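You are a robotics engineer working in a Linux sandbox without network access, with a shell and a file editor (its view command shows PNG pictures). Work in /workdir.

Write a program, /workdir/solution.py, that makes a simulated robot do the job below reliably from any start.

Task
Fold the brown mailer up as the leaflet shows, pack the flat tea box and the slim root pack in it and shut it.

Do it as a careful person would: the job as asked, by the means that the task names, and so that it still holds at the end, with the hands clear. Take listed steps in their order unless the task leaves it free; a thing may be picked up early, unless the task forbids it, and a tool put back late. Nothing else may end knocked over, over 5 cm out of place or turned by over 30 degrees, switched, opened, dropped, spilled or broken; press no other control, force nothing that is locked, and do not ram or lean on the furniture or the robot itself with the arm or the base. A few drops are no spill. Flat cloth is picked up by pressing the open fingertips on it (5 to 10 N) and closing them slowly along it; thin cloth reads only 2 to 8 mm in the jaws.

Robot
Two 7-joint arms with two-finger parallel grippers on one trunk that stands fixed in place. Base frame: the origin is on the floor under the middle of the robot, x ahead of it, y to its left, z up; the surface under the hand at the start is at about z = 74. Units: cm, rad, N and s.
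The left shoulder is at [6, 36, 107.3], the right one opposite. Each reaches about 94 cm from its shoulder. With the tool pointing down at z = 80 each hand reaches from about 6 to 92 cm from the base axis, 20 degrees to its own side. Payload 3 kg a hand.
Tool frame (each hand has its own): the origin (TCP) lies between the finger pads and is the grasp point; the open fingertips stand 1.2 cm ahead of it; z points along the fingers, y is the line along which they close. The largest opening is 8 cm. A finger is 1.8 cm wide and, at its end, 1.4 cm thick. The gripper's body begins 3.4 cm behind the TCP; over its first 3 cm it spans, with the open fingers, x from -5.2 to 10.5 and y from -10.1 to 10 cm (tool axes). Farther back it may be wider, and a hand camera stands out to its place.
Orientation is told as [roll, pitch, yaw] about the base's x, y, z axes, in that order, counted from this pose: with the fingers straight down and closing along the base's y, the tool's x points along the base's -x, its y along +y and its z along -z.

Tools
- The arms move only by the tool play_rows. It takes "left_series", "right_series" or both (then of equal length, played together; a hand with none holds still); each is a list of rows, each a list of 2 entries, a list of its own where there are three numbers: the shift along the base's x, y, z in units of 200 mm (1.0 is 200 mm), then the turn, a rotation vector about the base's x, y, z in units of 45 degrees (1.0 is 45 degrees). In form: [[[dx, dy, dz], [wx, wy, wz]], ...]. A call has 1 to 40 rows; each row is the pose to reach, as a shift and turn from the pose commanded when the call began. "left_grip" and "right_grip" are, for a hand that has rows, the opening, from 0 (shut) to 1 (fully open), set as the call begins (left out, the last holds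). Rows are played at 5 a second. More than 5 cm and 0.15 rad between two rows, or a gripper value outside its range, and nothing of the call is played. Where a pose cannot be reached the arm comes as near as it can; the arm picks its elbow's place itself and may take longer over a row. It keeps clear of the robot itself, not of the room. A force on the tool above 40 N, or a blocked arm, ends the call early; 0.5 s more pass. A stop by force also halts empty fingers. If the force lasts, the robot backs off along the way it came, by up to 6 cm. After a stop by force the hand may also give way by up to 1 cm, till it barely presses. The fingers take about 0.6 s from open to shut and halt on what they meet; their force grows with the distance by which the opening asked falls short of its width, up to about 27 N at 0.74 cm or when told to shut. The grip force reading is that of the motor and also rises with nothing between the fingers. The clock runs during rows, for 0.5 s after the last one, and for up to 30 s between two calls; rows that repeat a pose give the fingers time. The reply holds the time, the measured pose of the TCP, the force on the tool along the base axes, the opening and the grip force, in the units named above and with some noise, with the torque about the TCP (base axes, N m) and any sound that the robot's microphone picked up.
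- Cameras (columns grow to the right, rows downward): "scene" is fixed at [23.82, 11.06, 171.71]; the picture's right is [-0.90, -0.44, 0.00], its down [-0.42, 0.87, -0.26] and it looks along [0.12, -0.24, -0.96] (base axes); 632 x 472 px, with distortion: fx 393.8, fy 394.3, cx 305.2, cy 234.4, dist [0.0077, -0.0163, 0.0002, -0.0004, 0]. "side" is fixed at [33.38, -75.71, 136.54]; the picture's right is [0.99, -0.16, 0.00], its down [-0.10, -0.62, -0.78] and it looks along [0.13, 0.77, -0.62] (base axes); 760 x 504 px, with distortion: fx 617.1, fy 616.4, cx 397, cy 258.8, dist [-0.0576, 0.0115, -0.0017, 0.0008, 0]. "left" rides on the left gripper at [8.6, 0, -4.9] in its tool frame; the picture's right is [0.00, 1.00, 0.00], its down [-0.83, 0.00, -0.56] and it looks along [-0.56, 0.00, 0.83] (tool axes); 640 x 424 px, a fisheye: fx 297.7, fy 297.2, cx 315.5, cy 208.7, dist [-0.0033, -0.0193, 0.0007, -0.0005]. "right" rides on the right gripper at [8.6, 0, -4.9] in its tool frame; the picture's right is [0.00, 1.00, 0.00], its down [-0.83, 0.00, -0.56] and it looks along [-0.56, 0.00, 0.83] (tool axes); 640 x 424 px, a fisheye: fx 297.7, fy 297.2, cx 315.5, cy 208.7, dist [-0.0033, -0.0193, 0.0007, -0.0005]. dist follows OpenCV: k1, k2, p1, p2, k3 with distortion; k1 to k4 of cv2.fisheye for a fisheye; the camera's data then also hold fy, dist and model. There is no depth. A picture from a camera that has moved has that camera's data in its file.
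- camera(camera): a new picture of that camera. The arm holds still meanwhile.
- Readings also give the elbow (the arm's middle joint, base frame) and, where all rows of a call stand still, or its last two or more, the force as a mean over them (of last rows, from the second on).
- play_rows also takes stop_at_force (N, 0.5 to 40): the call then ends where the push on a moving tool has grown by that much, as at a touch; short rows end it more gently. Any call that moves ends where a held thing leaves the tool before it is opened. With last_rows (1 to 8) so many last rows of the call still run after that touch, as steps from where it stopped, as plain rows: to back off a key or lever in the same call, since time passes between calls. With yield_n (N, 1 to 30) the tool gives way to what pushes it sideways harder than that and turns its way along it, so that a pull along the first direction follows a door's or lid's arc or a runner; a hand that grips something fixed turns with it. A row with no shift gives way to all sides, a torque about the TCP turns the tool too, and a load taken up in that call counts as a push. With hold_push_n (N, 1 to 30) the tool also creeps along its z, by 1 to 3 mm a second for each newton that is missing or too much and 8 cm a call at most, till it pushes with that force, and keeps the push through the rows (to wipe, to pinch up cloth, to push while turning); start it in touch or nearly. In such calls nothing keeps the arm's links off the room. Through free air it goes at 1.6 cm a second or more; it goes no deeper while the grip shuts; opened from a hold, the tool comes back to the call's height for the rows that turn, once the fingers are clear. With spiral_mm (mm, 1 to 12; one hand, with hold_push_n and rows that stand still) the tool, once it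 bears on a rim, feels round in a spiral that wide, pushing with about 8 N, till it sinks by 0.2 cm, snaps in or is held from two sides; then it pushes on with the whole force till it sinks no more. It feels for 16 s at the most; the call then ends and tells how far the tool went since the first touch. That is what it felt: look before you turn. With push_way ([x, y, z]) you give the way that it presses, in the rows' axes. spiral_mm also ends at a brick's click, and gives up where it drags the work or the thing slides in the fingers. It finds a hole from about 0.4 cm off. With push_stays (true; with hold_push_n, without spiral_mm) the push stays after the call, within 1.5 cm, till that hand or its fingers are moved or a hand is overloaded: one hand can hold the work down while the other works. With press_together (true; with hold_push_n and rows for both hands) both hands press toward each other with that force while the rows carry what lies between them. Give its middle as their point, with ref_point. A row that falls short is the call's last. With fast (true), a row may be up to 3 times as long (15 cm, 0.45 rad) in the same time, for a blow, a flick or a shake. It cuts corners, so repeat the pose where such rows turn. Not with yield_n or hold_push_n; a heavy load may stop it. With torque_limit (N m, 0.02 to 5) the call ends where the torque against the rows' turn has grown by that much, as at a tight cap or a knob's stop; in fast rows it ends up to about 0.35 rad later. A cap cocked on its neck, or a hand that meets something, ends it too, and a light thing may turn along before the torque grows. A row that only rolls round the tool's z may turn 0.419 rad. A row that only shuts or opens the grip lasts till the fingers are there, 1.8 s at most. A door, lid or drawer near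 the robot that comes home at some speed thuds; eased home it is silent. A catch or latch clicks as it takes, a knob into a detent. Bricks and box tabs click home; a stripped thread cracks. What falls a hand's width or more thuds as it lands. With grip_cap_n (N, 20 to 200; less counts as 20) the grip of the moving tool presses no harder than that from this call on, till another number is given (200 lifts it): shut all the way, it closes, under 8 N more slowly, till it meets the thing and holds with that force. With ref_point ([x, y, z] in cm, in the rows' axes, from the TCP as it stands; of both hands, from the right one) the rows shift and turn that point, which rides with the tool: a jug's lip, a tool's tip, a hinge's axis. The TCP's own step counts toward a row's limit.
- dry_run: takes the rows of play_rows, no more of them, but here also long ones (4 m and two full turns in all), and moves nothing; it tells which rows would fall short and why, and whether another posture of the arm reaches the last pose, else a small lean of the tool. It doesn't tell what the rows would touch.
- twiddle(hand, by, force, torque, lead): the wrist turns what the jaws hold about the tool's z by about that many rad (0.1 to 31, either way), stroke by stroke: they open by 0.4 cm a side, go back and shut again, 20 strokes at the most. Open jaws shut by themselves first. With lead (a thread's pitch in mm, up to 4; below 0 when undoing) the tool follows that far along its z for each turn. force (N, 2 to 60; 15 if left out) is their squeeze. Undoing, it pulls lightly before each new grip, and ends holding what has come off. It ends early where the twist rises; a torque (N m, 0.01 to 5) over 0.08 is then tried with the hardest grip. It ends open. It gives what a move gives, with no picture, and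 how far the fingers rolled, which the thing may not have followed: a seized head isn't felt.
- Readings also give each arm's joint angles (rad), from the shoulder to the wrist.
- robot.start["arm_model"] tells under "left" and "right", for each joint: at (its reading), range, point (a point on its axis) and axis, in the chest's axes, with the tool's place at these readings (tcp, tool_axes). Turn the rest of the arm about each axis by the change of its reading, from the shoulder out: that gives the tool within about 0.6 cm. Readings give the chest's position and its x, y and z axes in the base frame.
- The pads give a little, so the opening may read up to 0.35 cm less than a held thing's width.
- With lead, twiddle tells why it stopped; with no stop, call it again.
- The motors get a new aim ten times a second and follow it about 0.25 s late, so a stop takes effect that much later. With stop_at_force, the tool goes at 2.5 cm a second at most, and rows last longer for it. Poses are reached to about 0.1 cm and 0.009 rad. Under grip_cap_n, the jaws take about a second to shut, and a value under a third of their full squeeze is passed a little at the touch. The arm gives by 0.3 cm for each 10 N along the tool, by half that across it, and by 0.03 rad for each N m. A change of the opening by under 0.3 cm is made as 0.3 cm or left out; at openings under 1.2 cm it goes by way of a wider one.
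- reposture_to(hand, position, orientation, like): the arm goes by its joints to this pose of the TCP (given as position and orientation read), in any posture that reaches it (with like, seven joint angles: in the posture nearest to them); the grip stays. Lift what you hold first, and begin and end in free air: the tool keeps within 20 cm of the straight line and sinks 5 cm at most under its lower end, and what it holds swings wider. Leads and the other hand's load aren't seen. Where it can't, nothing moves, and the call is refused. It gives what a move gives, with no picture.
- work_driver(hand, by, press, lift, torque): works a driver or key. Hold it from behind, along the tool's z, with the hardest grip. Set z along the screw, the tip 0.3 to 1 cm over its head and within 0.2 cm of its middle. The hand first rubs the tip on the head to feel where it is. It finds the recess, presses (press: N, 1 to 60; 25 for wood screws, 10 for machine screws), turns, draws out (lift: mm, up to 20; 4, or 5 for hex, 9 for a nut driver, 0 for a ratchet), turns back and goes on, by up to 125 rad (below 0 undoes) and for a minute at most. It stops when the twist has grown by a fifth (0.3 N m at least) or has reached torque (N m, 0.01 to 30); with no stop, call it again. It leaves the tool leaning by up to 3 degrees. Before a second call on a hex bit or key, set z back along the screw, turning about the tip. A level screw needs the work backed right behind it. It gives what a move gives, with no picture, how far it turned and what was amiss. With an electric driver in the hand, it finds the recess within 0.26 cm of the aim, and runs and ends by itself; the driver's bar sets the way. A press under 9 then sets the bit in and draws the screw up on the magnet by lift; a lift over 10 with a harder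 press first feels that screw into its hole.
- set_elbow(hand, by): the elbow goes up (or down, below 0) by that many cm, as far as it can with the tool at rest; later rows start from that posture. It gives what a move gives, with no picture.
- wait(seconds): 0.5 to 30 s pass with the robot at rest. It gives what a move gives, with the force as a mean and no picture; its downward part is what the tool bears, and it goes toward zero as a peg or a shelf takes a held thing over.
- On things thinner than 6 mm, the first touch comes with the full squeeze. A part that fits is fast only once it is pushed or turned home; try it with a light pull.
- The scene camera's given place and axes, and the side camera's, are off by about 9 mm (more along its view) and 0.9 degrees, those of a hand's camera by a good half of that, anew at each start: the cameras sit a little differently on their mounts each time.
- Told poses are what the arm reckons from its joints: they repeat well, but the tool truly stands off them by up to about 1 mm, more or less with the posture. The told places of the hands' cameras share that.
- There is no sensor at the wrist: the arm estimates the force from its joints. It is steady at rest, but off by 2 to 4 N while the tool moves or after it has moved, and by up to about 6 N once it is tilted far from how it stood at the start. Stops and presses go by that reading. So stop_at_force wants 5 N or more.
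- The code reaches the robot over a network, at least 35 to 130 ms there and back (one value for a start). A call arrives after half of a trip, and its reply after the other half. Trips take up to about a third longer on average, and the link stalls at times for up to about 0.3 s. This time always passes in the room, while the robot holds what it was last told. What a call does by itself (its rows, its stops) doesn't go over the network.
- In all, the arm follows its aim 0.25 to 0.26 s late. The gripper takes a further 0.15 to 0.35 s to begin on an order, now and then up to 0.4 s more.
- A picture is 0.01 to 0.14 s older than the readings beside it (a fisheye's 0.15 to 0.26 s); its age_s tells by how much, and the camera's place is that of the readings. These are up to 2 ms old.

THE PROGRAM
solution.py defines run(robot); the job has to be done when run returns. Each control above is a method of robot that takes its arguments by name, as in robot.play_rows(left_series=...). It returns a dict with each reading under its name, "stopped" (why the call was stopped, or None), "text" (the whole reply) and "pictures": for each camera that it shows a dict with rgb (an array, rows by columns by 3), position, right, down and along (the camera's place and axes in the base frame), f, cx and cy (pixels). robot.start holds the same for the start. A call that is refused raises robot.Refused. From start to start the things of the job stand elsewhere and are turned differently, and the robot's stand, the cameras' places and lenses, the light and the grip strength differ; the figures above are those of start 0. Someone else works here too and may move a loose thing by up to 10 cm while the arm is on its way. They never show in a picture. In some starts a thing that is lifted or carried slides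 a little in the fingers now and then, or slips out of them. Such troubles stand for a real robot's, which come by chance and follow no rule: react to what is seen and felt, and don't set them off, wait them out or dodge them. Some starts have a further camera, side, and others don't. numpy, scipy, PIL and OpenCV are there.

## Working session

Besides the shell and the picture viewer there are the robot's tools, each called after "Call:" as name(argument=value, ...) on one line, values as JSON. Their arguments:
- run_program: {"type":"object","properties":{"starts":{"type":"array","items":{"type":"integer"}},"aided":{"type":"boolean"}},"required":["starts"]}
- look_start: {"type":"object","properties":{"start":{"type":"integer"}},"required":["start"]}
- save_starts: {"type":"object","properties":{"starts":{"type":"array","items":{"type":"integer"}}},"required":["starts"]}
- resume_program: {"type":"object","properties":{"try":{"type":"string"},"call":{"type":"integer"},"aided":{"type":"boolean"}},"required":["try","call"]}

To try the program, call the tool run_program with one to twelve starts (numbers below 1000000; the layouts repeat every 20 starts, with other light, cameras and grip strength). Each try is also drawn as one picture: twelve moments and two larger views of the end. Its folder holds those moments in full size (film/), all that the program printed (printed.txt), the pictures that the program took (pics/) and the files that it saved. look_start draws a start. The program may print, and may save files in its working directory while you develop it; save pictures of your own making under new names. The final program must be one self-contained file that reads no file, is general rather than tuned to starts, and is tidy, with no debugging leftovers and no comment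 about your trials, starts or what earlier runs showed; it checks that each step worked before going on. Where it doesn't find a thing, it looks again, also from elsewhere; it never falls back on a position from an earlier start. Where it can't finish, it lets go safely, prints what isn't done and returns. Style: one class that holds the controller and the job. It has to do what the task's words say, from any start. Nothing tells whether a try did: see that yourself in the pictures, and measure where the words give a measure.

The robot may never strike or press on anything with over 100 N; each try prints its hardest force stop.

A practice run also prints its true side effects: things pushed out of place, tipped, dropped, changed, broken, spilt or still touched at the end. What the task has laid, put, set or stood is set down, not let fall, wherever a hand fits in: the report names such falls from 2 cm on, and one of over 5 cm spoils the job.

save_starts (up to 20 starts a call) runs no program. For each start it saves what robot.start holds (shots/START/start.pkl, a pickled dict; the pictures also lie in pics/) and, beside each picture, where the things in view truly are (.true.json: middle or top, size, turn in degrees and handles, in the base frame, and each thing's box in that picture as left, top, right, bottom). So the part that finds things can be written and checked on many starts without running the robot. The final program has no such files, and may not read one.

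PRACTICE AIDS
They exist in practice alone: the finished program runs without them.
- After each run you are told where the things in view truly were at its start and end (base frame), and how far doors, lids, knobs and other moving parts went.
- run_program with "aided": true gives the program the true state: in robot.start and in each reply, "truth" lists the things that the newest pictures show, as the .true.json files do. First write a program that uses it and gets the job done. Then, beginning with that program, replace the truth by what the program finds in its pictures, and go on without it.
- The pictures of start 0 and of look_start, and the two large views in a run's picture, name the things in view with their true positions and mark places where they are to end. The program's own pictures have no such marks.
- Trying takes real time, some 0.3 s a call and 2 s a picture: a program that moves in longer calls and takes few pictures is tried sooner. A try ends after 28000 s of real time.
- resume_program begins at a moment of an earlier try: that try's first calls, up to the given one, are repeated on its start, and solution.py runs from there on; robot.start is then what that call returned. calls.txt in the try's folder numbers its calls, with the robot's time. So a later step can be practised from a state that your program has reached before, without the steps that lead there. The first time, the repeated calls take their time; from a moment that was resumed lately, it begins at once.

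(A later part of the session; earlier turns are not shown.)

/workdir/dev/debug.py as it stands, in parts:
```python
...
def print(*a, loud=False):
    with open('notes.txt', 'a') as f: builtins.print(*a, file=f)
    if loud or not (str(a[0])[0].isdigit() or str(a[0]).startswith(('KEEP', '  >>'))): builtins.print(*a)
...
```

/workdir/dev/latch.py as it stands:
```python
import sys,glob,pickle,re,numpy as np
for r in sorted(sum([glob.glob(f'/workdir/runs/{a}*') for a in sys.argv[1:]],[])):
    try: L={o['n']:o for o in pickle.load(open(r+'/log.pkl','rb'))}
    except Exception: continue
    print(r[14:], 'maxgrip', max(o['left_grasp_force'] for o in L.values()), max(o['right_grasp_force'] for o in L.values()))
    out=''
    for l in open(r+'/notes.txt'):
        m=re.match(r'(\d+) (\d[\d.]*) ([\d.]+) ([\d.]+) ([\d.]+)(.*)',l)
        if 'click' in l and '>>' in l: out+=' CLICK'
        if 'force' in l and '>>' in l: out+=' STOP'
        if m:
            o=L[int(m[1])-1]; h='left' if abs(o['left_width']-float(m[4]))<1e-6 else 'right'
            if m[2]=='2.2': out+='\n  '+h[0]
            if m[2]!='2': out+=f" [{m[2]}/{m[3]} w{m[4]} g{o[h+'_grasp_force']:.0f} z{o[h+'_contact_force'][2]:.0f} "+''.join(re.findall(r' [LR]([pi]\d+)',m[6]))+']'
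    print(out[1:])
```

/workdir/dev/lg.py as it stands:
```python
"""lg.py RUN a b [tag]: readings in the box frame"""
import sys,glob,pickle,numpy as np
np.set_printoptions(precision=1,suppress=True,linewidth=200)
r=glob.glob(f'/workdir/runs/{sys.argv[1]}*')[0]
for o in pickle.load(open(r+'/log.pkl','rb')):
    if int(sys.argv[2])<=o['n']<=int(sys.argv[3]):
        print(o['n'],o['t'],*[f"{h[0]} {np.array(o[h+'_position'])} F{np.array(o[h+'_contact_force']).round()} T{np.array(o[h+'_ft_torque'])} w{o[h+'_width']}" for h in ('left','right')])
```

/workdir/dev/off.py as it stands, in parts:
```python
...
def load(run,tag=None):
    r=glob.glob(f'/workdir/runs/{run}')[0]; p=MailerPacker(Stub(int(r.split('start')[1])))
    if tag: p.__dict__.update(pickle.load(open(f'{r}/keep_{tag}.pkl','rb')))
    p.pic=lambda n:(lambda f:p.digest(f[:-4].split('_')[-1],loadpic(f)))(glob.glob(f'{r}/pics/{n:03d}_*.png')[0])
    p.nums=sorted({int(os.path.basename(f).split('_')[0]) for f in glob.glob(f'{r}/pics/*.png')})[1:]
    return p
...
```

Call:
run_program(starts=[1,4,9,10,12,16], aided=true)

```text
start 1: the program ran to its end; ended at 659 s after 343 calls; force stops 0; side effects: none; picture: runs/078_start1/film.png
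truly, at the start (base frame, cm): brown mailer middle [54.1, -4.2, 74.1], turned -86.0 degrees; flat tea box middle [42.6, -28.9, 74.8], turned 18.0 degrees; brown mailer inside top [54.5, -4.2, 74.3], turned -86.0 degrees; slim root pack middle [42.1, 28.0, 74.8], turned 52.0 degrees; brown mailer left inner wall middle [52.9, 12.7, 74.1], turned to -0.0 degrees (shut 90.0, open 0.0); brown mailer right inner wall middle [55.3, -21.2, 74.1], turned to -0.0 degrees (shut 90.0, open 0.0); brown mailer right wall top middle [55.1, -18.1, 74.1], turned to -0.0 degrees (shut 90.0, open 0.0); brown mailer left wall top middle [53.1, 9.6, 74.1], turned to -0.0 degrees (shut 90.0, open 0.0); muslin middle [64.6, -37.4, 75.8], its own corners [[73.9, -37.7, 74.5], [69.1, -31.5, 74.1], [55.9, -31.9, 74.1], [62.6, -47.5, 74.1]], 23% lying open; brown mailer right outer wall middle [54.8, -14.9, 74.1], turned to -0.0 degrees (shut 90.0, open 0.0); brown mailer right back ear middle [62.1, -13.2, 74.1], turned to 0.0 degrees (shut 90.0, open 0.0); brown mailer left outer wall middle [53.3, 6.4, 74.1], turned to -0.0 degrees (shut 90.0, open 0.0); brown mailer left front ear middle [46.1, 4.7, 74.1], turned to -0.0 degrees (shut 90.0, open 0.0); brown mailer right front ear middle [47.4, -14.2, 74.1], turned to -0.0 degrees (shut 90.0, open 0.0); brown mailer left back ear middle [60.7, 5.7, 74.1], turned to 0.0 degrees (shut 90.0, open 0.0); brown mailer right lid wing middle [69.5, -11.9, 74.1], turned to 0.0 degrees (shut 90.0, open 0.0)
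truly, at the end (base frame, cm): brown mailer middle [45.8, 0.2, 74.1], turned -85.0 degrees; flat tea box middle [46.0, 0.3, 75.1], turned 96.0 degrees; brown mailer inside top [46.1, 0.3, 74.3], turned -85.0 degrees; slim root pack middle [45.9, 0.1, 76.8], turned 98.0 degrees; muslin middle [64.6, -37.4, 75.8], its own corners [[73.9, -37.7, 74.5], [69.1, -31.5, 74.1], [55.9, -31.9, 74.1], [62.6, -47.5, 74.1]], 23% lying open; folded yellow t-shirt middle [47.9, 60.9, 76.9], turned -82.0 degrees; basket middle [53.6, -59.8, 76.5], turned -83.0 degrees; folded yellow t-shirt middle [49.5, 61.6, 74.9], turned -85.0 degrees; brown mailer left lid wing middle [53.4, 9.7, 82.1], turned to 6.6 degrees (shut 90.0, open 0.0); brown mailer right lid wing middle [55.1, -7.7, 81.9], turned to 0.0 degrees (shut 90.0, open 0.0); brown mailer left wall top middle [45.1, 7.7, 79.9], turned to 89.5 degrees (shut 90.0, open 0.0); brown mailer right wall top middle [46.4, -7.2, 79.9], turned to 80.6 degrees (shut 90.0, open 0.0); steel platter middle [71.0, -57.8, 75.2], turned -83.0 degrees; brown mailer left outer wall middle [45.0, 8.1, 77.0], turned to 89.5 degrees (shut 90.0, open 0.0); brown mailer left back ear middle [47.7, 8.0, 76.8], turned to 89.4 degrees (shut 90.0, open 0.0); brown mailer right outer wall middle [46.5, -7.6, 77.0], turned to 89.6 degrees (shut 90.0, open 0.0)
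truly, parts that move: brown mailer left inner wall turns from 90 (shut) to 0 (open) degrees: -0 at the start, -0.6 to 110 on the way, 89.7 at the end; brown mailer right inner wall turns from 90 (shut) to 0 (open) degrees: -0 at the start, -0 to 111.8 on the way, 98.6 at the end; brown mailer right wall top turns from 90 (shut) to 0 (open) degrees: -0 at the start, -3.1 to 98.1 on the way, 80.6 at the end; brown mailer left wall top turns from 90 (shut) to 0 (open) degrees: -0 at the start, -3.8 to 99.1 on the way, 89.5 at the end; brown mailer right outer wall turns from 90 (shut) to 0 (open) degrees: -0 at the start, -0.1 to 90.5 on the way, 89.6 at the end; brown mailer right back ear turns from 90 (shut) to 0 (open) degrees: 0 at the start, -9.8 to 139.3 on the way, 89.4 at the end; brown mailer left outer wall turns from 90 (shut) to 0 (open) degrees: -0 at the start, -0 to 90.5 on the way, 89.5 at the end; brown mailer left front ear turns from 90 (shut) to 0 (open) degrees: -0 at the start, -4.7 to 155.5 on the way, 89.4 at the end
fold the left wing: the card is not between the fingers
fold the left wing: the card is not between the fingers
fold the left wing: the card is not between the fingers
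EXC ['rest_of_job:1152', 'see_through:1147', 'see_through:1070', 'attempt:1052', 'act:1145'] ValueError: no retry fold the left wing

start 4: the program ran to its end; ended at 282 s after 145 calls; force stops 1, the hardest at 40 N; side effects: none; picture: runs/078_start4/film.png
truly, at the start (base frame, cm): brown mailer middle [44.4, -8.7, 74.2], turned -76.0 degrees; flat tea box middle [39.5, -33.8, 74.8], turned -168.0 degrees; brown mailer inside top [44.7, -8.6, 74.3], turned -76.0 degrees; slim root pack middle [44.6, 17.1, 74.8], turned 179.0 degrees; brown mailer right inner wall middle [48.4, -25.2, 74.2], turned to 0.0 degrees (shut 90.0, open 0.0); brown mailer right wall top middle [47.7, -22.2, 74.2], turned to 0.0 degrees (shut 90.0, open 0.0); brown mailer right outer wall middle [46.9, -19.1, 74.2], turned to -0.0 degrees (shut 90.0, open 0.0); brown mailer right front ear middle [39.5, -19.7, 74.2], turned to -0.0 degrees (shut 90.0, open 0.0); brown mailer right back ear middle [53.8, -16.2, 74.2], turned to -0.0 degrees (shut 90.0, open 0.0); muslin middle [46.4, -52.9, 75.8], its own corners [[55.4, -55.3, 74.5], [52.2, -48.2, 74.1], [39.3, -45.5, 74.1], [42.2, -62.2, 74.1]], 23% lying open; brown mailer left lid wing middle [56.7, 3.3, 74.2], turned to -0.0 degrees (shut 90.0, open 0.0); brown mailer right lid wing middle [60.8, -13.6, 74.2], turned to -0.0 degrees (shut 90.0, open 0.0); leaflet middle [75.1, -18.4, 87.3], turned -110.0 degrees; brown mailer front wall middle [37.1, -10.5, 74.2], turned to 0.0 degrees (shut 90.0, open 0.0); brown mailer tuck flap middle [65.5, -3.5, 74.2], turned to 0.0 degrees (shut 90.0, open 0.0); brown mailer back wall middle [51.7, -6.9, 74.2], turned to -0.0 degrees (shut 90.0, open 0.0)
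truly, at the end (base frame, cm): brown mailer middle [40.3, -7.7, 74.1], turned -97.0 degrees; flat tea box middle [39.5, -33.8, 74.8], turned -168.0 degrees; brown mailer inside top [40.7, -7.8, 74.3], turned -97.0 degrees; slim root pack middle [44.6, 17.1, 74.8], turned 179.0 degrees; folded yellow t-shirt middle [53.3, 46.6, 76.9], turned -96.0 degrees; folded yellow t-shirt middle [55.0, 46.9, 74.9], turned -98.0 degrees; muslin middle [46.4, -52.9, 75.8], its own corners [[55.4, -55.3, 74.5], [52.2, -48.2, 74.1], [39.3, -45.5, 74.1], [42.2, -62.2, 74.1]], 23% lying open; brown mailer right lid wing middle [50.4, -17.7, 79.4], turned to 0.0 degrees (shut 90.0, open 0.0); brown mailer right inner wall middle [38.2, -24.6, 74.2], turned to -0.0 degrees (shut 90.0, open 0.0); brown mailer right back ear middle [44.8, -17.8, 76.6], turned to -1.1 degrees (shut 90.0, open 0.0); brown mailer right wall top middle [38.6, -21.5, 74.2], turned to -0.0 degrees (shut 90.0, open 0.0); brown mailer right outer wall middle [39.0, -18.3, 74.2], turned to 0.1 degrees (shut 90.0, open 0.0); brown mailer right front ear middle [34.0, -16.5, 76.8], turned to -0.9 degrees (shut 90.0, open 0.0); brown mailer tuck flap middle [56.7, -9.7, 81.8], turned to 69.9 degrees (shut 90.0, open 0.0); brown mailer lid middle [51.5, -9.1, 79.4], turned to -68.4 degrees (shut 90.0, open 0.0); leaflet middle [75.1, -18.4, 87.3], turned -110.0 degrees
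truly, parts that move: brown mailer right inner wall turns from 90 (shut) to 0 (open) degrees: 0 at the start, 0 to 0 on the way, -0 at the end; brown mailer right wall top turns from 90 (shut) to 0 (open) degrees: 0 at the start, 0 to 0 on the way, -0 at the end; brown mailer right outer wall turns from 90 (shut) to 0 (open) degrees: -0 at the start, -0 to 0.4 on the way, 0.1 at the end; brown mailer right front ear turns from 90 (shut) to 0 (open) degrees: -0 at the start, -7.6 to -0 on the way, -0.9 at the end; brown mailer right back ear turns from 90 (shut) to 0 (open) degrees: -0 at the start, -7.8 to -0 on the way, -1.1 at the end; brown mailer left lid wing turns from 90 (shut) to 0 (open) degrees: -0 at the start, -0 to -0 on the way, 0 at the end; brown mailer right lid wing turns from 90 (shut) to 0 (open) degrees: -0 at the start, -0 to -0 on the way, 0 at the end; brown mailer front wall turns from 90 (shut) to 0 (open) degrees: 0 at the start, 0 to 138.4 on the way, 78.9 at the end
lock the right wall: an arm was held up
lock the right wall: an arm was held up
lock the right wall: an arm was held up
EXC ['rest_of_job:1152', 'see_through:1147', 'see_through:1070', 'attempt:1052', 'act:1145'] ValueError: no retry lock the right wall

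start 9: the program ran to its end; ended at 245 s after 121 calls; force stops 1, the hardest at 69 N; side effects: none; picture: runs/078_start9/film.png
truly, at the start (base frame, cm): brown mailer middle [37.5, 3.2, 74.1], turned -119.0 degrees; flat tea box middle [33.0, -25.6, 74.8], turned 7.0 degrees; brown mailer inside top [37.8, 3.0, 74.3], turned -119.0 degrees; slim root pack middle [34.5, 26.5, 74.8], turned 161.0 degrees; muslin middle [45.7, -40.3, 75.8], its own corners [[54.7, -42.6, 74.5], [51.4, -35.5, 74.1], [38.4, -33.1, 74.1], [41.6, -49.7, 74.1]], 23% lying open; brown mailer tuck flap middle [56.6, -7.3, 74.1], turned to -0.0 degrees (shut 90.0, open 0.0); brown mailer left inner wall middle [45.6, 18.1, 74.1], turned to -0.0 degrees (shut 90.0, open 0.0); brown mailer right lid wing middle [46.3, -11.6, 74.1], turned to 0.0 degrees (shut 90.0, open 0.0); brown mailer left wall top middle [44.1, 15.4, 74.1], turned to -0.0 degrees (shut 90.0, open 0.0); brown mailer lid middle [50.5, -3.9, 74.1], turned to -0.0 degrees (shut 90.0, open 0.0); brown mailer left outer wall middle [42.6, 12.6, 74.1], turned to -0.0 degrees (shut 90.0, open 0.0); folded yellow t-shirt middle [50.8, 59.3, 76.9], turned -95.0 degrees; brown mailer left back ear middle [48.5, 8.0, 74.1], turned to 0.0 degrees (shut 90.0, open 0.0); leaflet middle [78.5, 3.6, 87.3], turned -107.0 degrees; folded yellow t-shirt middle [52.6, 59.6, 74.9], turned -97.0 degrees; brown mailer left lid wing middle [54.7, 3.8, 74.1], turned to 0.0 degrees (shut 90.0, open 0.0)
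truly, at the end (base frame, cm): brown mailer middle [38.1, -9.7, 75.0], turned -13.0 degrees; flat tea box middle [33.0, -25.6, 74.8], turned 7.0 degrees; brown mailer inside top [38.2, -9.4, 75.2], turned -13.0 degrees; slim root pack middle [34.5, 26.5, 74.8], turned 161.0 degrees; muslin middle [45.7, -40.3, 75.8], its own corners [[54.7, -42.6, 74.5], [51.4, -35.5, 74.1], [38.4, -33.1, 74.1], [41.6, -49.7, 74.1]], 23% lying open; folded yellow t-shirt middle [50.8, 59.3, 76.9], turned -95.0 degrees; folded yellow t-shirt middle [52.6, 59.6, 74.9], turned -97.0 degrees; brown mailer right front ear middle [46.1, -17.3, 76.7], turned to -1.0 degrees (shut 90.0, open 0.0); steel platter middle [47.5, -61.6, 75.2], turned -96.0 degrees; brown mailer front wall middle [36.9, -15.2, 76.8], turned to 78.3 degrees (shut 90.0, open 0.0); basket middle [30.1, -59.8, 76.5], turned -96.0 degrees; brown mailer right inner wall middle [54.7, -13.6, 75.1], turned to -0.1 degrees (shut 90.0, open 0.0); brown mailer right wall top middle [51.7, -12.9, 75.0], turned to -0.1 degrees (shut 90.0, open 0.0); brown mailer right outer wall middle [48.6, -12.2, 75.0], turned to 0.5 degrees (shut 90.0, open 0.0); brown mailer tuck flap middle [42.8, 10.3, 75.8], turned to 58.5 degrees (shut 90.0, open 0.0); brown mailer left front ear middle [27.6, -13.0, 76.7], turned to -1.0 degrees (shut 90.0, open 0.0)
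truly, parts that move: brown mailer tuck flap turns from 90 (shut) to 0 (open) degrees: -0 at the start, -0 to 127.2 on the way, 58.5 at the end; brown mailer left inner wall turns from 90 (shut) to 0 (open) degrees: -0 at the start, -0 to -0 on the way, -0 at the end; brown mailer right lid wing turns from 90 (shut) to 0 (open) degrees: 0 at the start, 0 to 0 on the way, -0 at the end; brown mailer left wall top turns from 90 (shut) to 0 (open) degrees: -0 at the start, -0 to -0 on the way, -0 at the end; brown mailer lid turns from 90 (shut) to 0 (open) degrees: -0 at the start, -94.9 to -0 on the way, -29.1 at the end; brown mailer left outer wall turns from 90 (shut) to 0 (open) degrees: -0 at the start, -0.1 to 0.7 on the way, 0.4 at the end; brown mailer left back ear turns from 90 (shut) to 0 (open) degrees: 0 at the start, 0 to 0 on the way, 0 at the end; brown mailer left lid wing turns from 90 (shut) to 0 (open) degrees: 0 at the start, 0 to 0 on the way, 0 at the end
fold the back wall and the tuck flap: there is nothing to hold down
fold the back wall and the tuck flap: an arm was held up
fold the back wall and the tuck flap: an arm was held up
EXC ['rest_of_job:1152', 'see_through:1147', 'see_through:1070', 'attempt:1052', 'act:1145'] ValueError: no retry fold the back wall and the tuck flap

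start 10: the program ran to its end; ended at 470 s after 262 calls; force stops 0; side effects: none; picture: runs/078_start10/film.png
truly, at the start (base frame, cm): brown mailer middle [48.9, 7.7, 74.1], turned -25.0 degrees; flat tea box middle [41.9, -16.8, 74.8], turned -17.0 degrees; brown mailer inside top [49.0, 8.1, 74.3], turned -25.0 degrees; slim root pack middle [53.0, 40.1, 74.8], turned 59.0 degrees; brown mailer left lid wing middle [47.3, 24.9, 74.1], turned to 0.0 degrees (shut 90.0, open 0.0); brown mailer tuck flap middle [58.2, 27.4, 74.1], turned to -0.0 degrees (shut 90.0, open 0.0); brown mailer lid middle [55.2, 21.2, 74.1], turned to -0.0 degrees (shut 90.0, open 0.0); brown mailer left back ear middle [43.4, 18.5, 74.1], turned to 0.0 degrees (shut 90.0, open 0.0); brown mailer back wall middle [52.1, 14.5, 74.1], turned to -0.0 degrees (shut 90.0, open 0.0); brown mailer right lid wing middle [63.1, 17.4, 74.1], turned to 0.0 degrees (shut 90.0, open 0.0); brown mailer left outer wall middle [39.2, 12.3, 74.1], turned to -0.0 degrees (shut 90.0, open 0.0); brown mailer left wall top middle [36.3, 13.7, 74.1], turned to -0.0 degrees (shut 90.0, open 0.0); muslin middle [58.0, -30.7, 75.8], its own corners [[67.2, -32.1, 74.5], [63.2, -25.4, 74.1], [50.1, -24.1, 74.1], [54.8, -40.4, 74.1]], 23% lying open; brown mailer left inner wall middle [33.5, 15.0, 74.1], turned to -0.0 degrees (shut 90.0, open 0.0); brown mailer right back ear middle [60.6, 10.3, 74.1], turned to 0.0 degrees (shut 90.0, open 0.0); brown mailer right front ear middle [54.3, -3.0, 74.1], turned to -0.0 degrees (shut 90.0, open 0.0)
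truly, at the end (base frame, cm): brown mailer middle [45.0, 9.5, 74.1], turned -89.0 degrees; flat tea box middle [41.9, -16.8, 74.8], turned -17.0 degrees; brown mailer inside top [45.4, 9.5, 74.3], turned -89.0 degrees; slim root pack middle [53.0, 40.1, 74.8], turned 59.0 degrees; basket middle [44.2, -51.5, 76.5], turned -91.0 degrees; muslin middle [58.0, -30.7, 75.8], its own corners [[67.2, -32.1, 74.5], [63.2, -25.4, 74.1], [50.1, -24.1, 74.1], [54.8, -40.4, 74.1]], 23% lying open; brown mailer left lid wing middle [53.9, 18.5, 81.3], turned to 0.1 degrees (shut 90.0, open 0.0); brown mailer left wall top middle [44.8, 17.1, 79.9], turned to 89.6 degrees (shut 90.0, open 0.0); steel platter middle [61.7, -51.7, 75.2], turned -91.0 degrees; brown mailer left outer wall middle [44.8, 17.4, 77.0], turned to 89.5 degrees (shut 90.0, open 0.0); brown mailer left back ear middle [47.5, 17.1, 76.9], turned to 89.4 degrees (shut 90.0, open 0.0); brown mailer left inner wall middle [44.8, 16.7, 77.1], turned to 89.7 degrees (shut 90.0, open 0.0); brown mailer left front ear middle [42.1, 17.0, 76.9], turned to 89.4 degrees (shut 90.0, open 0.0); brown mailer tuck flap middle [58.3, 9.8, 85.2], turned to 71.3 degrees (shut 90.0, open 0.0); brown mailer lid middle [54.1, 9.7, 81.3], turned to -69.9 degrees (shut 90.0, open 0.0); folded yellow t-shirt middle [54.0, 69.0, 76.9], turned -89.0 degrees
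truly, parts that move: brown mailer left lid wing turns from 90 (shut) to 0 (open) degrees: 0 at the start, 0 to 0.1 on the way, 0.1 at the end; brown mailer tuck flap turns from 90 (shut) to 0 (open) degrees: -0 at the start, -0 to 126.8 on the way, 71.3 at the end; brown mailer lid turns from 90 (shut) to 0 (open) degrees: -0 at the start, -123.7 to -0 on the way, -69.9 at the end; brown mailer left back ear turns from 90 (shut) to 0 (open) degrees: 0 at the start, -8.9 to 140.5 on the way, 89.4 at the end; brown mailer back wall turns from 90 (shut) to 0 (open) degrees: -0 at the start, -7 to 139 on the way, 88.2 at the end; brown mailer right lid wing turns from 90 (shut) to 0 (open) degrees: 0 at the start, 0 to 0 on the way, 0 at the end; brown mailer left outer wall turns from 90 (shut) to 0 (open) degrees: -0 at the start, -0 to 90.9 on the way, 89.5 at the end; brown mailer left wall top turns from 90 (shut) to 0 (open) degrees: -0 at the start, -2.5 to 93.9 on the way, 89.6 at the end
lock the left wall: the card is not between the fingers
lock the left wall: the tab did not click home
lock the left wall: the tab did not click home
EXC ['rest_of_job:1152', 'see_through:1147', 'see_through:1070', 'attempt:1052', 'act:1145'] ValueError: no retry lock the left wall

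start 12: the program ran to its end; ended at 833 s after 447 calls; force stops 0; side effects: none; picture: runs/078_start12/film.png
truly, at the start (base frame, cm): brown mailer middle [45.7, -14.4, 74.1], turned -129.0 degrees; flat tea box middle [42.8, -36.9, 74.8], turned 176.0 degrees; brown mailer inside top [46.0, -14.7, 74.3], turned -129.0 degrees; slim root pack middle [58.4, 11.7, 74.8], turned 59.0 degrees; brown mailer right back ear middle [45.5, -26.4, 74.1], turned to 0.0 degrees (shut 90.0, open 0.0); brown mailer right lid wing middle [51.8, -30.5, 74.1], turned to 0.0 degrees (shut 90.0, open 0.0); brown mailer right wall top middle [37.0, -25.2, 74.1], turned to -0.0 degrees (shut 90.0, open 0.0); brown mailer right inner wall middle [35.1, -27.7, 74.1], turned to -0.0 degrees (shut 90.0, open 0.0); brown mailer right outer wall middle [39.0, -22.8, 74.1], turned to -0.0 degrees (shut 90.0, open 0.0); brown mailer left inner wall middle [56.3, -1.1, 74.1], turned to -0.0 degrees (shut 90.0, open 0.0); brown mailer back wall middle [51.6, -19.1, 74.1], turned to -0.0 degrees (shut 90.0, open 0.0); brown mailer lid middle [57.3, -23.7, 74.1], turned to -0.0 degrees (shut 90.0, open 0.0); brown mailer left wall top middle [54.4, -3.6, 74.1], turned to -0.0 degrees (shut 90.0, open 0.0); brown mailer right front ear middle [34.0, -17.2, 74.1], turned to -0.0 degrees (shut 90.0, open 0.0); brown mailer left outer wall middle [52.4, -6.0, 74.1], turned to -0.0 degrees (shut 90.0, open 0.0); leaflet middle [87.6, -12.3, 87.3], turned -103.0 degrees
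truly, at the end (base frame, cm): brown mailer middle [44.6, -4.2, 74.1], turned -99.0 degrees; flat tea box middle [44.7, -4.3, 75.1], turned -100.0 degrees; brown mailer inside top [45.0, -4.3, 74.3], turned -99.0 degrees; slim root pack middle [46.7, -4.4, 76.8], turned 81.0 degrees; folded yellow t-shirt middle [62.1, 47.9, 76.9], turned -95.0 degrees; muslin middle [57.3, -51.7, 75.8], its own corners [[66.4, -53.9, 74.5], [63.0, -46.9, 74.1], [50.0, -44.5, 74.1], [53.2, -61.1, 74.1]], 23% lying open; folded yellow t-shirt middle [63.9, 48.3, 74.9], turned -97.0 degrees; brown mailer right wall top middle [43.5, -11.6, 79.9], turned to 89.3 degrees (shut 90.0, open 0.0); brown mailer right back ear middle [46.0, -12.0, 76.8], turned to 89.4 degrees (shut 90.0, open 0.0); brown mailer right outer wall middle [43.4, -12.0, 77.0], turned to 89.5 degrees (shut 90.0, open 0.0); brown mailer right inner wall middle [43.5, -11.3, 77.1], turned to 89.9 degrees (shut 90.0, open 0.0); brown mailer right lid wing middle [43.8, -10.8, 77.6], turned to 92.4 degrees (shut 90.0, open 0.0); brown mailer right front ear middle [40.8, -11.2, 76.9], turned to 89.4 degrees (shut 90.0, open 0.0); basket middle [41.7, -71.2, 76.5], turned -96.0 degrees; brown mailer lid middle [44.6, -4.2, 79.6], turned to 91.5 degrees (shut 90.0, open 0.0); brown mailer left wall top middle [45.7, 3.2, 79.9], turned to 90.0 degrees (shut 90.0, open 0.0)
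truly, parts that move: brown mailer right back ear turns from 90 (shut) to 0 (open) degrees: 0 at the start, -9.7 to 138.8 on the way, 89.4 at the end; brown mailer right lid wing turns from 90 (shut) to 0 (open) degrees: 0 at the start, 0 to 159.9 on the way, 92.4 at the end; brown mailer right wall top turns from 90 (shut) to 0 (open) degrees: -0 at the start, -2.3 to 98.7 on the way, 89.3 at the end; brown mailer right inner wall turns from 90 (shut) to 0 (open) degrees: -0 at the start, -0 to 108.3 on the way, 89.9 at the end; brown mailer right outer wall turns from 90 (shut) to 0 (open) degrees: -0 at the start, -0 to 90.4 on the way, 89.5 at the end; brown mailer left inner wall turns from 90 (shut) to 0 (open) degrees: -0 at the start, -0 to 108.9 on the way, 89.3 at the end; brown mailer back wall turns from 90 (shut) to 0 (open) degrees: -0 at the start, -7.2 to 139.4 on the way, 91.2 at the end; brown mailer lid turns from 90 (shut) to 0 (open) degrees: -0 at the start, -123.1 to 91.5 on the way, 91.5 at the end
ALL DONE

start 16: the program ran to its end; ended at 681 s after 354 calls; force stops 1, the hardest at 40 N; side effects: none; picture: runs/078_start16/film.png
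truly, at the start (base frame, cm): brown mailer middle [37.9, -2.7, 74.1], turned -78.0 degrees; flat tea box middle [39.2, -30.9, 74.8], turned -13.0 degrees; brown mailer inside top [38.3, -2.6, 74.3], turned -78.0 degrees; slim root pack middle [39.0, 27.5, 74.8], turned -101.0 degrees; leaflet middle [80.1, -15.9, 87.3], turned -88.0 degrees; brown mailer left lid wing middle [50.5, 9.0, 74.1], turned to 0.0 degrees (shut 90.0, open 0.0); muslin middle [48.9, -44.4, 75.8], its own corners [[57.9, -46.8, 74.5], [54.6, -39.7, 74.1], [41.7, -37.0, 74.1], [44.6, -53.7, 74.1]], 23% lying open; brown mailer tuck flap middle [59.2, 1.9, 74.1], turned to -0.0 degrees (shut 90.0, open 0.0); brown mailer right lid wing middle [54.3, -8.1, 74.1], turned to 0.0 degrees (shut 90.0, open 0.0); brown mailer right inner wall middle [41.5, -19.3, 74.1], turned to -0.0 degrees (shut 90.0, open 0.0); brown mailer right back ear middle [47.1, -10.4, 74.1], turned to 0.0 degrees (shut 90.0, open 0.0); brown mailer lid middle [52.4, 0.4, 74.1], turned to -0.0 degrees (shut 90.0, open 0.0); brown mailer left back ear middle [43.1, 8.1, 74.1], turned to 0.0 degrees (shut 90.0, open 0.0); brown mailer right wall top middle [40.9, -16.3, 74.1], turned to -0.0 degrees (shut 90.0, open 0.0); brown mailer right outer wall middle [40.2, -13.2, 74.1], turned to -0.0 degrees (shut 90.0, open 0.0); brown mailer back wall middle [45.3, -1.1, 74.1], turned to -0.0 degrees (shut 90.0, open 0.0)
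truly, at the end (base frame, cm): brown mailer middle [44.3, -1.3, 74.1], turned -95.0 degrees; flat tea box middle [44.4, -0.9, 75.1], turned -96.0 degrees; brown mailer inside top [44.7, -1.3, 74.3], turned -95.0 degrees; slim root pack middle [44.4, -1.9, 76.8], turned -93.0 degrees; muslin middle [48.9, -44.4, 75.8], its own corners [[57.9, -46.8, 74.5], [54.6, -39.7, 74.1], [41.7, -37.0, 74.1], [44.6, -53.7, 74.1]], 23% lying open; folded yellow t-shirt middle [55.4, 55.2, 76.9], turned -96.0 degrees; folded yellow t-shirt middle [57.2, 55.5, 74.9], turned -98.0 degrees; brown mailer right lid wing middle [52.1, -10.8, 81.7], turned to 0.0 degrees (shut 90.0, open 0.0); steel platter middle [50.3, -65.7, 75.2], turned -97.0 degrees; basket middle [33.0, -63.6, 76.5], turned -97.0 degrees; brown mailer right wall top middle [43.6, -8.7, 79.9], turned to 88.7 degrees (shut 90.0, open 0.0); brown mailer left lid wing middle [53.6, 6.6, 82.2], turned to 15.7 degrees (shut 90.0, open 0.0); brown mailer right outer wall middle [43.6, -9.1, 77.0], turned to 89.5 degrees (shut 90.0, open 0.0); brown mailer right back ear middle [46.2, -9.0, 76.8], turned to 89.4 degrees (shut 90.0, open 0.0); brown mailer right inner wall middle [43.6, -8.4, 77.1], turned to 90.6 degrees (shut 90.0, open 0.0); brown mailer left wall top middle [45.0, 6.2, 79.9], turned to 90.2 degrees (shut 90.0, open 0.0)
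truly, parts that move: brown mailer left lid wing turns from 90 (shut) to 0 (open) degrees: 0 at the start, -1.5 to 28.4 on the way, 15.7 at the end; brown mailer tuck flap turns from 90 (shut) to 0 (open) degrees: -0 at the start, -0.2 to 126.6 on the way, 70.4 at the end; brown mailer right lid wing turns from 90 (shut) to 0 (open) degrees: 0 at the start, 0 to 0 on the way, 0 at the end; brown mailer right inner wall turns from 90 (shut) to 0 (open) degrees: -0 at the start, -0 to 110.7 on the way, 90.6 at the end; brown mailer right back ear turns from 90 (shut) to 0 (open) degrees: 0 at the start, -9.9 to 140.1 on the way, 89.4 at the end; brown mailer lid turns from 90 (shut) to 0 (open) degrees: -0 at the start, -123.6 to -0 on the way, -71.9 at the end; brown mailer left back ear turns from 90 (shut) to 0 (open) degrees: 0 at the start, -9.9 to 156.8 on the way, 89.4 at the end; brown mailer right wall top turns from 90 (shut) to 0 (open) degrees: -0 at the start, -2.9 to 98.6 on the way, 88.7 at the end
stand the front wall up: an arm was held up
fold the left wing: the card is not between the fingers
fold the left wing: the card is not between the fingers
fold the left wing: the card is not between the fingers
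EXC ['rest_of_job:1152', 'see_through:1147', 'see_through:1070', 'attempt:1052', 'act:1145'] ValueError: no retry fold the left wing
```

```bash
cd /workdir; dev/nt 078_start4 "KEEP 2" 14; echo; dev/nt 078_start9 "KEEP 1" 22; echo;  dev/nt 078_start10 "KEEP 2" 32
```

```text
KEEP 2 93 190.6
100 measured 2 0.002 88 69 -67 71 tilt1 f87 b71
 >> 101 212.4 ["right hand out of reach, approached as far as the arm can: row 9 (row 9: the arm would meet the robot's body; short by 0.6 cm and 0.0 rad)"]
lock the right wall: an arm was held up
102 trouble tilt1
111 measured 2 0.002 79 70 -66 71 1 -1 -1 1 2 f79
117 measured 2 0.002 88 69 -67 70 f87 b70
 >> 118 240.6 ["right hand out of reach, approached as far as the arm can: row 9 (row 9: the arm would meet the robot's body; short by 0.5 cm and 0.0 rad)"]
lock the right wall: an arm was held up
119 trouble
128 measured 2 0.002 79 68 -66 71 1 -2 -1 1 2 f79
134 measured 2 0.002 88 67 -67 70 tilt1 f87
 >> 135 269.4 ["right hand out of reach, approached as far as the arm can: row 9 (row 9: the arm would meet the robot's body; short by 0.6 cm and 0.0 rad)"]
lock the right wall: an arm was held up
136 trouble tilt1

KEEP 1 59 111.5
67 offer tilt16 f52
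72 creased e(-0.05,-1.00,0.0) tilt35 f88 b-7 l-95 t127
 >> 73 153.2 ['right hand out of reach, approached as far as the arm can: row 14 (row 14: joint 1 at its end (1 is at the shoulder); short by 1.0 cm and 0.087 r
fold the back wall and the tuck flap: there is nothing to hold down
78 trouble tilt1 f76 b10 l-18 t93 Fr(-2,-2,8)
88 measured 2 0.032 69 1 5 19 tilt8 b2 l-24 t72
96 offer tilt16 f52 l-31
 >> 99 208.0 ["stopped in row 1 (right hand): the arm was blocked (arm near the robot's body)
fold the back wall and the tuck flap: an arm was held up
103 trouble tilt10 f88 l-29 t58
111 measured 2 0.010 69 15 -23 48 tilt10 f78
 >> 113 235.3 ['stopped in row 4 (left hand): the force on the tool passed its limit at 69 N (the readings are from after the stop)
fold the back wall and the tuck flap: an arm was held up
114 trouble tilt10
121 measured 2 0.006 68 19 -31 51 tilt10
EXC ['rest_of_job:1152', 'see_through:1147', 'see_through:1070', 'attempt:1052', 'act:1145'] ValueError: no retry fold the back wall and the tuck flap

KEEP 2 94 201.6
100 measured 2 0.002 88 69 -69 72 tilt1 f87 b71
103 ear Lfe152
105 rest Lfe86
108 ear Lbe140
110 rest b68 Lbe79
113 tipped e(0.63,-0.11,-0.5) tilt16 f72
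lock the left wall: the card is not between the fingers
116 trouble e(0.43,-0.01,-0.5) tilt12 f76
125 measured 2 0.003 76 67 -69 72 84 82 0 0 1
131 measured 2 0.002 87 66 -69 71 tilt1 f87
134 ear tilt1 Lfe153
136 rest tilt1 Lfe90
139 ear tilt1 b66 Lbe136
141 rest tilt1 Lbe80
144 tipped tilt15 f78 Ro3 Rp4 Ri3
148 hem tilt2 f85 Lo14 Lp14 Li26 Ro1 Rp1 Ri1
150 up e(0.06,0.45,-1.5) tilt1 Lbe89 Lo89 Lp-2 Li2 Fr(2,4,7)
155 rest f88 Lbe80 Lo48 Lp1 Li9
159 drag tilt1 b85 Lbe92
167 span f86 b84 Lbe80 Fr(1,-1,12)
170 over Lfe98 Lbe95 Lo91 Lp66 Li20 Fr(1,0,13)
172 down Lfe90 Lbe90 Lp94 Li44 Fr(1,0,13)
 >> 173 360.2 ['stopped in row 6 (left hand): the held thing left the tool
174 2.2 1.9 2.25 77.36 f82 b80 Lo89 Lp80 Li82
176 1.5 1.9 1.69 77.21 Lp78 Li92 Fr(-3,-1,10)
178 0 2 0.92 77.21 f80 b78 Lp73 Li107 Fr(-3,-2,9)
180 0.6 2 0.94 77.22 Fr(-3,-2,9)
182 0.6 1.15 0.94 76.76 Lp76 Li104 Fl(-4,-1,12) Fr(-2,-2,9)
184 0 2 0.92 77.12 tilt1 Fr(0,-2,10)
186 0.6 2 0.94 77.15 tilt1 Fr(0,-1,10)
188 0.6 1.15 0.94 76.77 Fl(-4,-1,9) Fr(-3,-2,9)
190 0 2 0.92 77.1 tilt1 Fr(0,-2,10)
```

```bash
cd /workdir && dev/nt 078_start10 "^194" 14; python3 dev/latch.py 078_start1 | cut -c1-330; python3 - <<'E'
import pickle,numpy as np
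np.set_printoptions(precision=2,suppress=True,linewidth=200)
def J(r,a,b,h):
    for o in pickle.load(open(f'/workdir/runs/{r}/log.pkl','rb')):
        if a<=o['n']<=b: print(o['n'],np.array(o[h+'_position']).round(1),np.array(o[h+'_joint angles']),np.array(o[h+'_contact_force']).round(),o[h+'_width'])
J('078_start4',101,101,'right'); J('078_start9',62,77,'right'); J('078_start10',112,115,'left');J('078_start10',112,115,'right')
E
```

```text
194 0.6 1.15 0.94 76.79 Fl(-4,-1,12) Fr(-2,-2,8)
196 2 1.6 2.04 76.78 Fr(-2,-2,9)
198 2 0.9 2.04 76.74 Lp80 Li100 Fl(-1,-5,16) Fr(-2,-2,8)
lock the left wall: the tab did not click home
206 trouble Lp77 Li102
213 measured 2 0.005 80 77 -67 72 91 80 88 82 91
219 over f89
221 down
223 2.2 1.9 2.2 77.14
225 1.5 1.9 1.5 77.13
227 0 2 0.94 77.21
229 0.6 2 0.95 77.2
231 0.6 1.15 0.95 76.74 Lp80 Li100 Fl(-2,0,10)
233 0 2 0.94 77.2 tilt1 b87
235 0.6 2 0.95 77.21 tilt2
078_start1 maxgrip 43.7 43.9
  r [2.2/1.9 w2.19 g1 z0 p81i82] [1.5/1.9 w1.55 g2 z3 p74i98] [0/2 w0.91 g43 z1 p68i112] [0.6/2 w0.91 g18 z0 ] [0.6/1.15 w0.93 g18 z21 p75i106] [0/2 w0.91 g43 z0 ] [0.6/2 w0.93 g22 z0 ] [0.6/1.15 w0.93 g22 z22 ] [0/2 w0.91 g43 z0 ] [0.6/2 w0.94 g22 z0 ] [0.6/1.15 w0.94 g22 z18 ] CLICK
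  l [2.2/1.9 w2.34 g6 z5 i60] [1.5/1.9 w1.63 g9 z7 p76i93] [0/2 w0.91 g43 z3 p70i110] [0.6/2 w0.93 g18 z0 ] CLICK [0.6/1.15 w0.94 g18 z20 p81i99]
078_start10 maxgrip 21.6 21.7
  l [2.2/1.9 w2.25 g0 z-1 p80i82] [1.5/1.9 w1.69 g5 z1 p78i92] [0/2 w0.92 g18 z3 p73i107] [0.6/2 w0.94 g8 z-0 ] [0.6/1.15 w0.94 g8 z12 p76i104] [0/2 w0.92 g21 z-1 ] [0.6/2 w0.94 g8 z-1 ] [0.6/1.15 w0.94 g9 z9 ] [0/2 w0.92 g21 z-2 ] [0.6/2 w0.94 g8 z-2 ] [0.6/1.15 w0.94 g9 z12 ]
  l [2.2/1.9 w2.2 g0 z-1 ] [1.5/1.9 w1.5 g0 z-0 ] [0/2 w0.94 g21 z-1 ] [0.6/2 w0.95 g8 z-1 ] [0.6/1.15 w0.95 g8 z10 p80i100] [0/2 w0.94 g21 z-1 ] [0.6/2 w0.95 g8 z-1 ] [0.6/1.15 w0.95 g9 z5 ] [0/2 w0.94 g21 z-1 p78i102] [0.6/2 w0.95 g9 z-1 ] [0.6/1.15 w0.95 g8 z4 ]
078_start12 maxgrip 24.5 24.8
  r [2.2/1.9 w2.3 g2 z7 i61] [1.5/1.9 w1.76 g9 z7 p82i85] [0/2 w0.92 g24 z8 p72i108] [0.6/2 w0.92 g12 z1 ] CLICK [0.6/1.15 w0.95 g12 z16 p83i98]
  l [2.2/1.9 w2.35 g3 z3 i59] [1.5/1.9 w1.97 g14 z4 p88i76] [0/2 w0.92 g24 z4 p71i109] [0.6/2 w0.92 g12 z2 ] CLICK [0.6/1.15 w0.95 g12 z15 p82i99]
078_start16 maxgrip 40.4 40.6
STOP
  r [2.2/1.9 w2.27 g4 z5 i62] [1.5/1.9 w1.53 g1 z1 p75i97] [0/2 w0.91 g40 z2 p69i111] [0.6/2 w0.92 g21 z2 ] [0.6/1.15 w0.94 g21 z22 p79i101] CLICK [0/2 w0.94 g40 z1 ] [0.6/2 w0.94 g20 z1 ] [0.6/1.15 w0.94 g20 z18 ]
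  l [2.2/1.9 w2.31 g8 z7 i61] [1.5/1.9 w1.72 g16 z6 p78i90] [0/2 w0.92 g40 z3 p70i110] [0.6/2 w0.94 g20 z3 ] CLICK [0.6/1.15 w0.94 g21 z22 p80i100]
101 [ 32.6 -23.6  87.9] [-1.96  0.59  2.03  3.03 -0.9   0.55 -0.47] [ 1. -1.  1.] 0.0
62 [26.8 -1.4 77. ] [-1.43 -0.41  2.6   2.71  0.11  0.04 -0.32] [-1. -0. -0.] 0.27
63 [26.6 -1.4 91. ] [ 0.09 -0.29  1.07  2.77  0.02  0.45 -0.29] [-0.  0. -2.] 0.27
64 [ 39.  -17.1  91.8] [ 1.6  -0.96 -1.42  2.98  0.79 -0.07 -3.63] [-2. -0. -2.] 0.27
65 [ 39.  -17.1  91.8] [ 1.6  -0.95 -1.42  2.98  0.79 -0.06 -3.63] [-1. -0. -0.] 0.27
68 [ 39.  -17.1  91.8] [ 1.6  -0.95 -1.42  2.98  0.79 -0.06 -3.63] [-0. -1. -0.] 0.27
69 [ 39.  -17.1  91.8] [ 1.6  -0.95 -1.42  2.98  0.79 -0.06 -3.63] [-0. -1.  0.] 0.27
70 [ 39.1 -16.7  84.5] [ 2.   -0.72 -1.77  2.94  0.32 -0.23 -3.16] [-0. -2.  0.] 0.27
71 [ 39.1 -16.5  84.5] [ 2.01 -0.69 -1.76  2.94  0.34 -0.21 -3.14] [ 1. -4. -1.] 0.27
73 [ 39.3 -15.6  78.1] [ 2.85 -0.43 -2.32  2.78  0.56 -0.15 -3.03] [-0.  2. -0.] 0.27
74 [ 39.3 -15.6  78.1] [ 2.87 -0.42 -2.33  2.78  0.57 -0.15 -3.03] [-2. -0. -0.] 2.96
75 [ 39.  -16.9  83.9] [ 2.36 -0.17 -1.81  2.85  0.66  0.07 -3.04] [-2.  0. -1.] 2.96
76 [ 37.8 -11.2  77.3] [ 1.83  0.62 -0.96  2.61  2.05  0.59 -2.27] [-1. -1.  0.] 0.0
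77 [ 37.8 -11.2  75.8] [ 1.8   0.67 -0.93  2.59  2.09  0.62 -2.29] [-2. -1.  8.] 0.0
112 [45.3 29.9 83. ] [-1.49  0.76  1.22  2.7  -0.16  0.38 -0.15] [-0.  1. -2.] 5.01
114 [45.3 24.1 84.2] [-1.39  0.8   1.25  2.72 -0.12  0.29 -0.08] [-0.  1. -4.] 5.01
115 [45.3 25.8 82.7] [-1.39  0.82  1.19  2.71 -0.14  0.3  -0.12] [-0. -1. -2.] 0.0
112 [40.2  4.3 81. ] [-0.56  1.18  1.11  2.31 -1.74  0.45  0.23] [ 0.  1. -1.] 0.29
114 [40.3  4.7 80.3] [-0.53  1.18  1.1   2.29 -1.72  0.48  0.23] [-1. -1.  1.] 0.29
115 [40.3  4.6 80.3] [-0.53  1.18  1.1   2.29 -1.72  0.48  0.23] [-1. -0.  1.] 0.29
```

```bash
cd /workdir && dev/nt 078_start10 "^237" 10; dev/nt 078_start1 "drag" 2;  dev/nt 078_start1 "click" 2; dev/nt 078_start1 "KEEP 6" 5;  dev/nt 078_start16 "KEEP 6" 4; dev/nt 078_start16 "KEEP 0" 3; for s in 1 12 16; do grep -B1 "KEEP 6" runs/078_start$s/notes.txt | head -1; grep -o " l-[0-9]*" runs/078_start$s/notes.txt | tr -d '\n'; echo; done;  python3 dev/lg.py 078_start16 32 32
```

```text
237 0.6 1.15 0.95 76.73
239 0 2 0.94 77.23 tilt2 Lp78 Li102
241 0.6 2 0.95 77.24 tilt2
243 0.6 1.15 0.95 76.72
245 2 1.6 2.04 76.81 Li100
247 2 0.9 2.04 76.59 Lp90 Li90 Fl(-1,-2,10)
lock the left wall: the tab did not click home
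254 trouble
262 measured 2 0.006 90 87 -68 72 90 77 88 76 92
EXC ['rest_of_job:1152', 'see_through:1147', 'see_through:1070', 'attempt:1052', 'act:1145'] ValueError: no retry lock the left wall
126 drag b88 Rbe91
134 span f86 b85 Rbe81 Fl(-1,-0,14)
137 over Rfe91 Rbe90 Ro90 Rp70 Ri18 Fl(-1,0,15)
 >> 164 323.8 ['heard: click']
165 2 0.9 2.03 76.7 Rp80 Ri99 Fl(-2,-1,16) Fr(3,-3,16)
177 measured 2 0.006 89 86 -68 72 83 83 89 81 91 f88 b88
KEEP 6 294 561.0
fold the left wing: the card is not between the fingers
301 trouble l-66 Lw10 roo(0.4,-0.6,3.1,-1,t9) Fr(4,-1,13)
310 measured 2 0.004 90 90 -61 72 1 l-64 Lw1 roo(0.3,0.1,2.8,1,t0)
fold the left wing: the card is not between the fingers
317 trouble f90 b91 l-69 Lw12
KEEP 6 305 585.5
fold the left wing: the card is not between the fingers
312 trouble l-72 Lw21
321 measured 2 0.004 91 89 -62 71 11 l-68 Lw11
fold the left wing: the card is not between the fingers
KEEP 0 28 46.5
 >> 31 55.4 ['stopped in row 12 (left hand): the force on the tool passed its limit at 40 N (the readings are from after the stop)
stand the front wall up: an arm was held up
32 trouble e(-0.41,-0.71,-12.3)
294 measured 2 0.003 90 88 -72 72 e(0.03,0.02,0.6)
 l-95 l-12 l-110 l-71 l-76 l-74 l-66 l-64 l-69 l-68 l-70 l-64
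336 measured 2 0.005 89 88 -68 70 e(-0.03,0.02,-0.6) b88
 l-95 l-11 l-110 l-70 l-81 l-75 l-74 l-67 l-70 l-117 l-74 l-119 l-74
305 measured 2 0.004 90 88 -73 71 e(-0.09,0.06,0.3)
 l-95 l-12 l-110 l-70 l-76 l-74 l-72 l-68 l-76 l-71 l-73
```

```bash
cd /workdir && python3 dev/lg.py 078_start16 31 31; python3 dev/lg.py 078_start1 299 300;  python3 dev/lg.py 078_start16 310 311; python3 dev/lg.py 078_start16 327 327; python3 dev/lg.py 078_start12 341 343; python3 dev/lg.py 077_start19 339 339; dev/nt 078_start12 "KEEP 6" 22
```

```text
31 55.4 l [48.1  8.3 75.3] F[-2.  0. -1.] T[-0.1 -0.3  0.1] w0.0 r [ 47.5 -14.2  75.2] F[-1.  0.  1.] T[ 0.1 -0.2 -0. ] w0.0
299 574.3 l [ 47.  40. 101.] F[ 1. -1.  0.] T[-0.   0.1  0.2] w7.99 r [ 47.  -39.9 101. ] F[-0.  0. -1.] T[ 0.1  0.  -0.1] w7.99
300 575.6 l [ 47.  40. 101.] F[ 1. -1.  0.] T[0.  0.1 0.1] w7.99 r [ 47.  -39.9 101. ] F[-0. -0. -0.] T[ 0.1  0.  -0.2] w7.99
310 600.2 l [55.4  7.2 81.1] F[-1.  4. -2.] T[-0.4 -0.2  0. ] w5.01 r [39.4 -5.5 78.8] F[-1. -2.  0.] T[ 0.3 -0.1  0.2] w0.29
311 602.0 l [55.3  6.7 82.7] F[-1.  2. -3.] T[-0.4 -0.3  0.1] w1.66 r [39.4 -5.5 78.8] F[-1. -1.  1.] T[ 0.3 -0.1  0.3] w0.29
327 633.4 l [55.2  6.8 82.8] F[-0.  2. -3.] T[-0.2 -0.1  0.1] w1.55 r [39.4 -5.5 78.9] F[-0. -1.  2.] T[ 0.1 -0.1  0.2] w0.29
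341 664.1 l [55.7  4.1 81.2] F[-2.  2. -3.] T[-0.6 -0.1  0.4] w5.01 r [39.1 -7.9 78.9] F[-0.  0.  1.] T[ 0.1  0.2 -0. ] w0.29
342 666.0 l [55.5  3.6 82.7] F[-3. -0. -3.] T[-0.5 -0.2  0. ] w0.34 r [39.1 -7.9 78.9] F[2. 1. 2.] T[0.  0.1 0.3] w0.29
343 669.6 l [56.3 -0.2 79.8] F[ 4. -0.  3.] T[0.2 0.4 0.4] w0.31 r [39.1 -7.9 78.9] F[-3. -1.  2.] T[-0.1  0.3 -0.5] w0.29
339 627.9 l [56.1  9.  82.7] F[-1.  0.  2.] T[-0.  -0.1 -0.3] w0.31 r [41.2 -4.3 78.9] F[0. 0. 3.] T[-0.1 -0.2  0.3] w0.31
KEEP 6 336 650.2
347 wing b90 l-117 Lw162
350 rest l-74 Lw94
359 measured 2 0.005 89 89 -74 70 95
KEEP 7 359 697.0
370 wing l-119 Rw160 tea(-0.2,0.1,1.1,1,t0) roo(-0.7,-0.3,2.8,6,t0) Fl(-3,-4,5)
373 rest l-74 Rw93 Fl(-3,-2,6)
383 measured 2 0.007 89 89 -73 71 87 tea(0.1,0.1,1.1,-1,t0) roo(-0.3,0.2,2.8,-0,t0)
KEEP 8 383 745.0
390 flip l42 Fl(-0,-1,11)
393 rest l9 Fl(-1,-1,11)
402 measured 2 0.012 90 90 10 72
KEEP 9 402 782.1
409 56 l35 t76 tea(0.1,0.5,1.1,-2,t0) roo(-0.2,2.6,2.8,0,t0) Fl(-1,-5,13)
412 50 b92 l41 t90 Lw96 Fl(-1,-4,13)
415 46 l45 t100 Fl(-1,-4,13)
418 42 l49 t108 Fl(-1,-4,13)
421 33 b90 l59 Lw94 Fl(-1,-4,13)
424 24 l66 t106 Lw98 Fl(-2,-4,13)
427 15 b93 l75 t101 Lw96 Fl(-2,-3,9)
430 7 l82 t97 Lw93 Fl(-3,-3,10)
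433 -1.5 l92 t88 Fl(-3,-2,10)
437 pressed Fl(-2,-3,10) Fr(2,-1,7)
```

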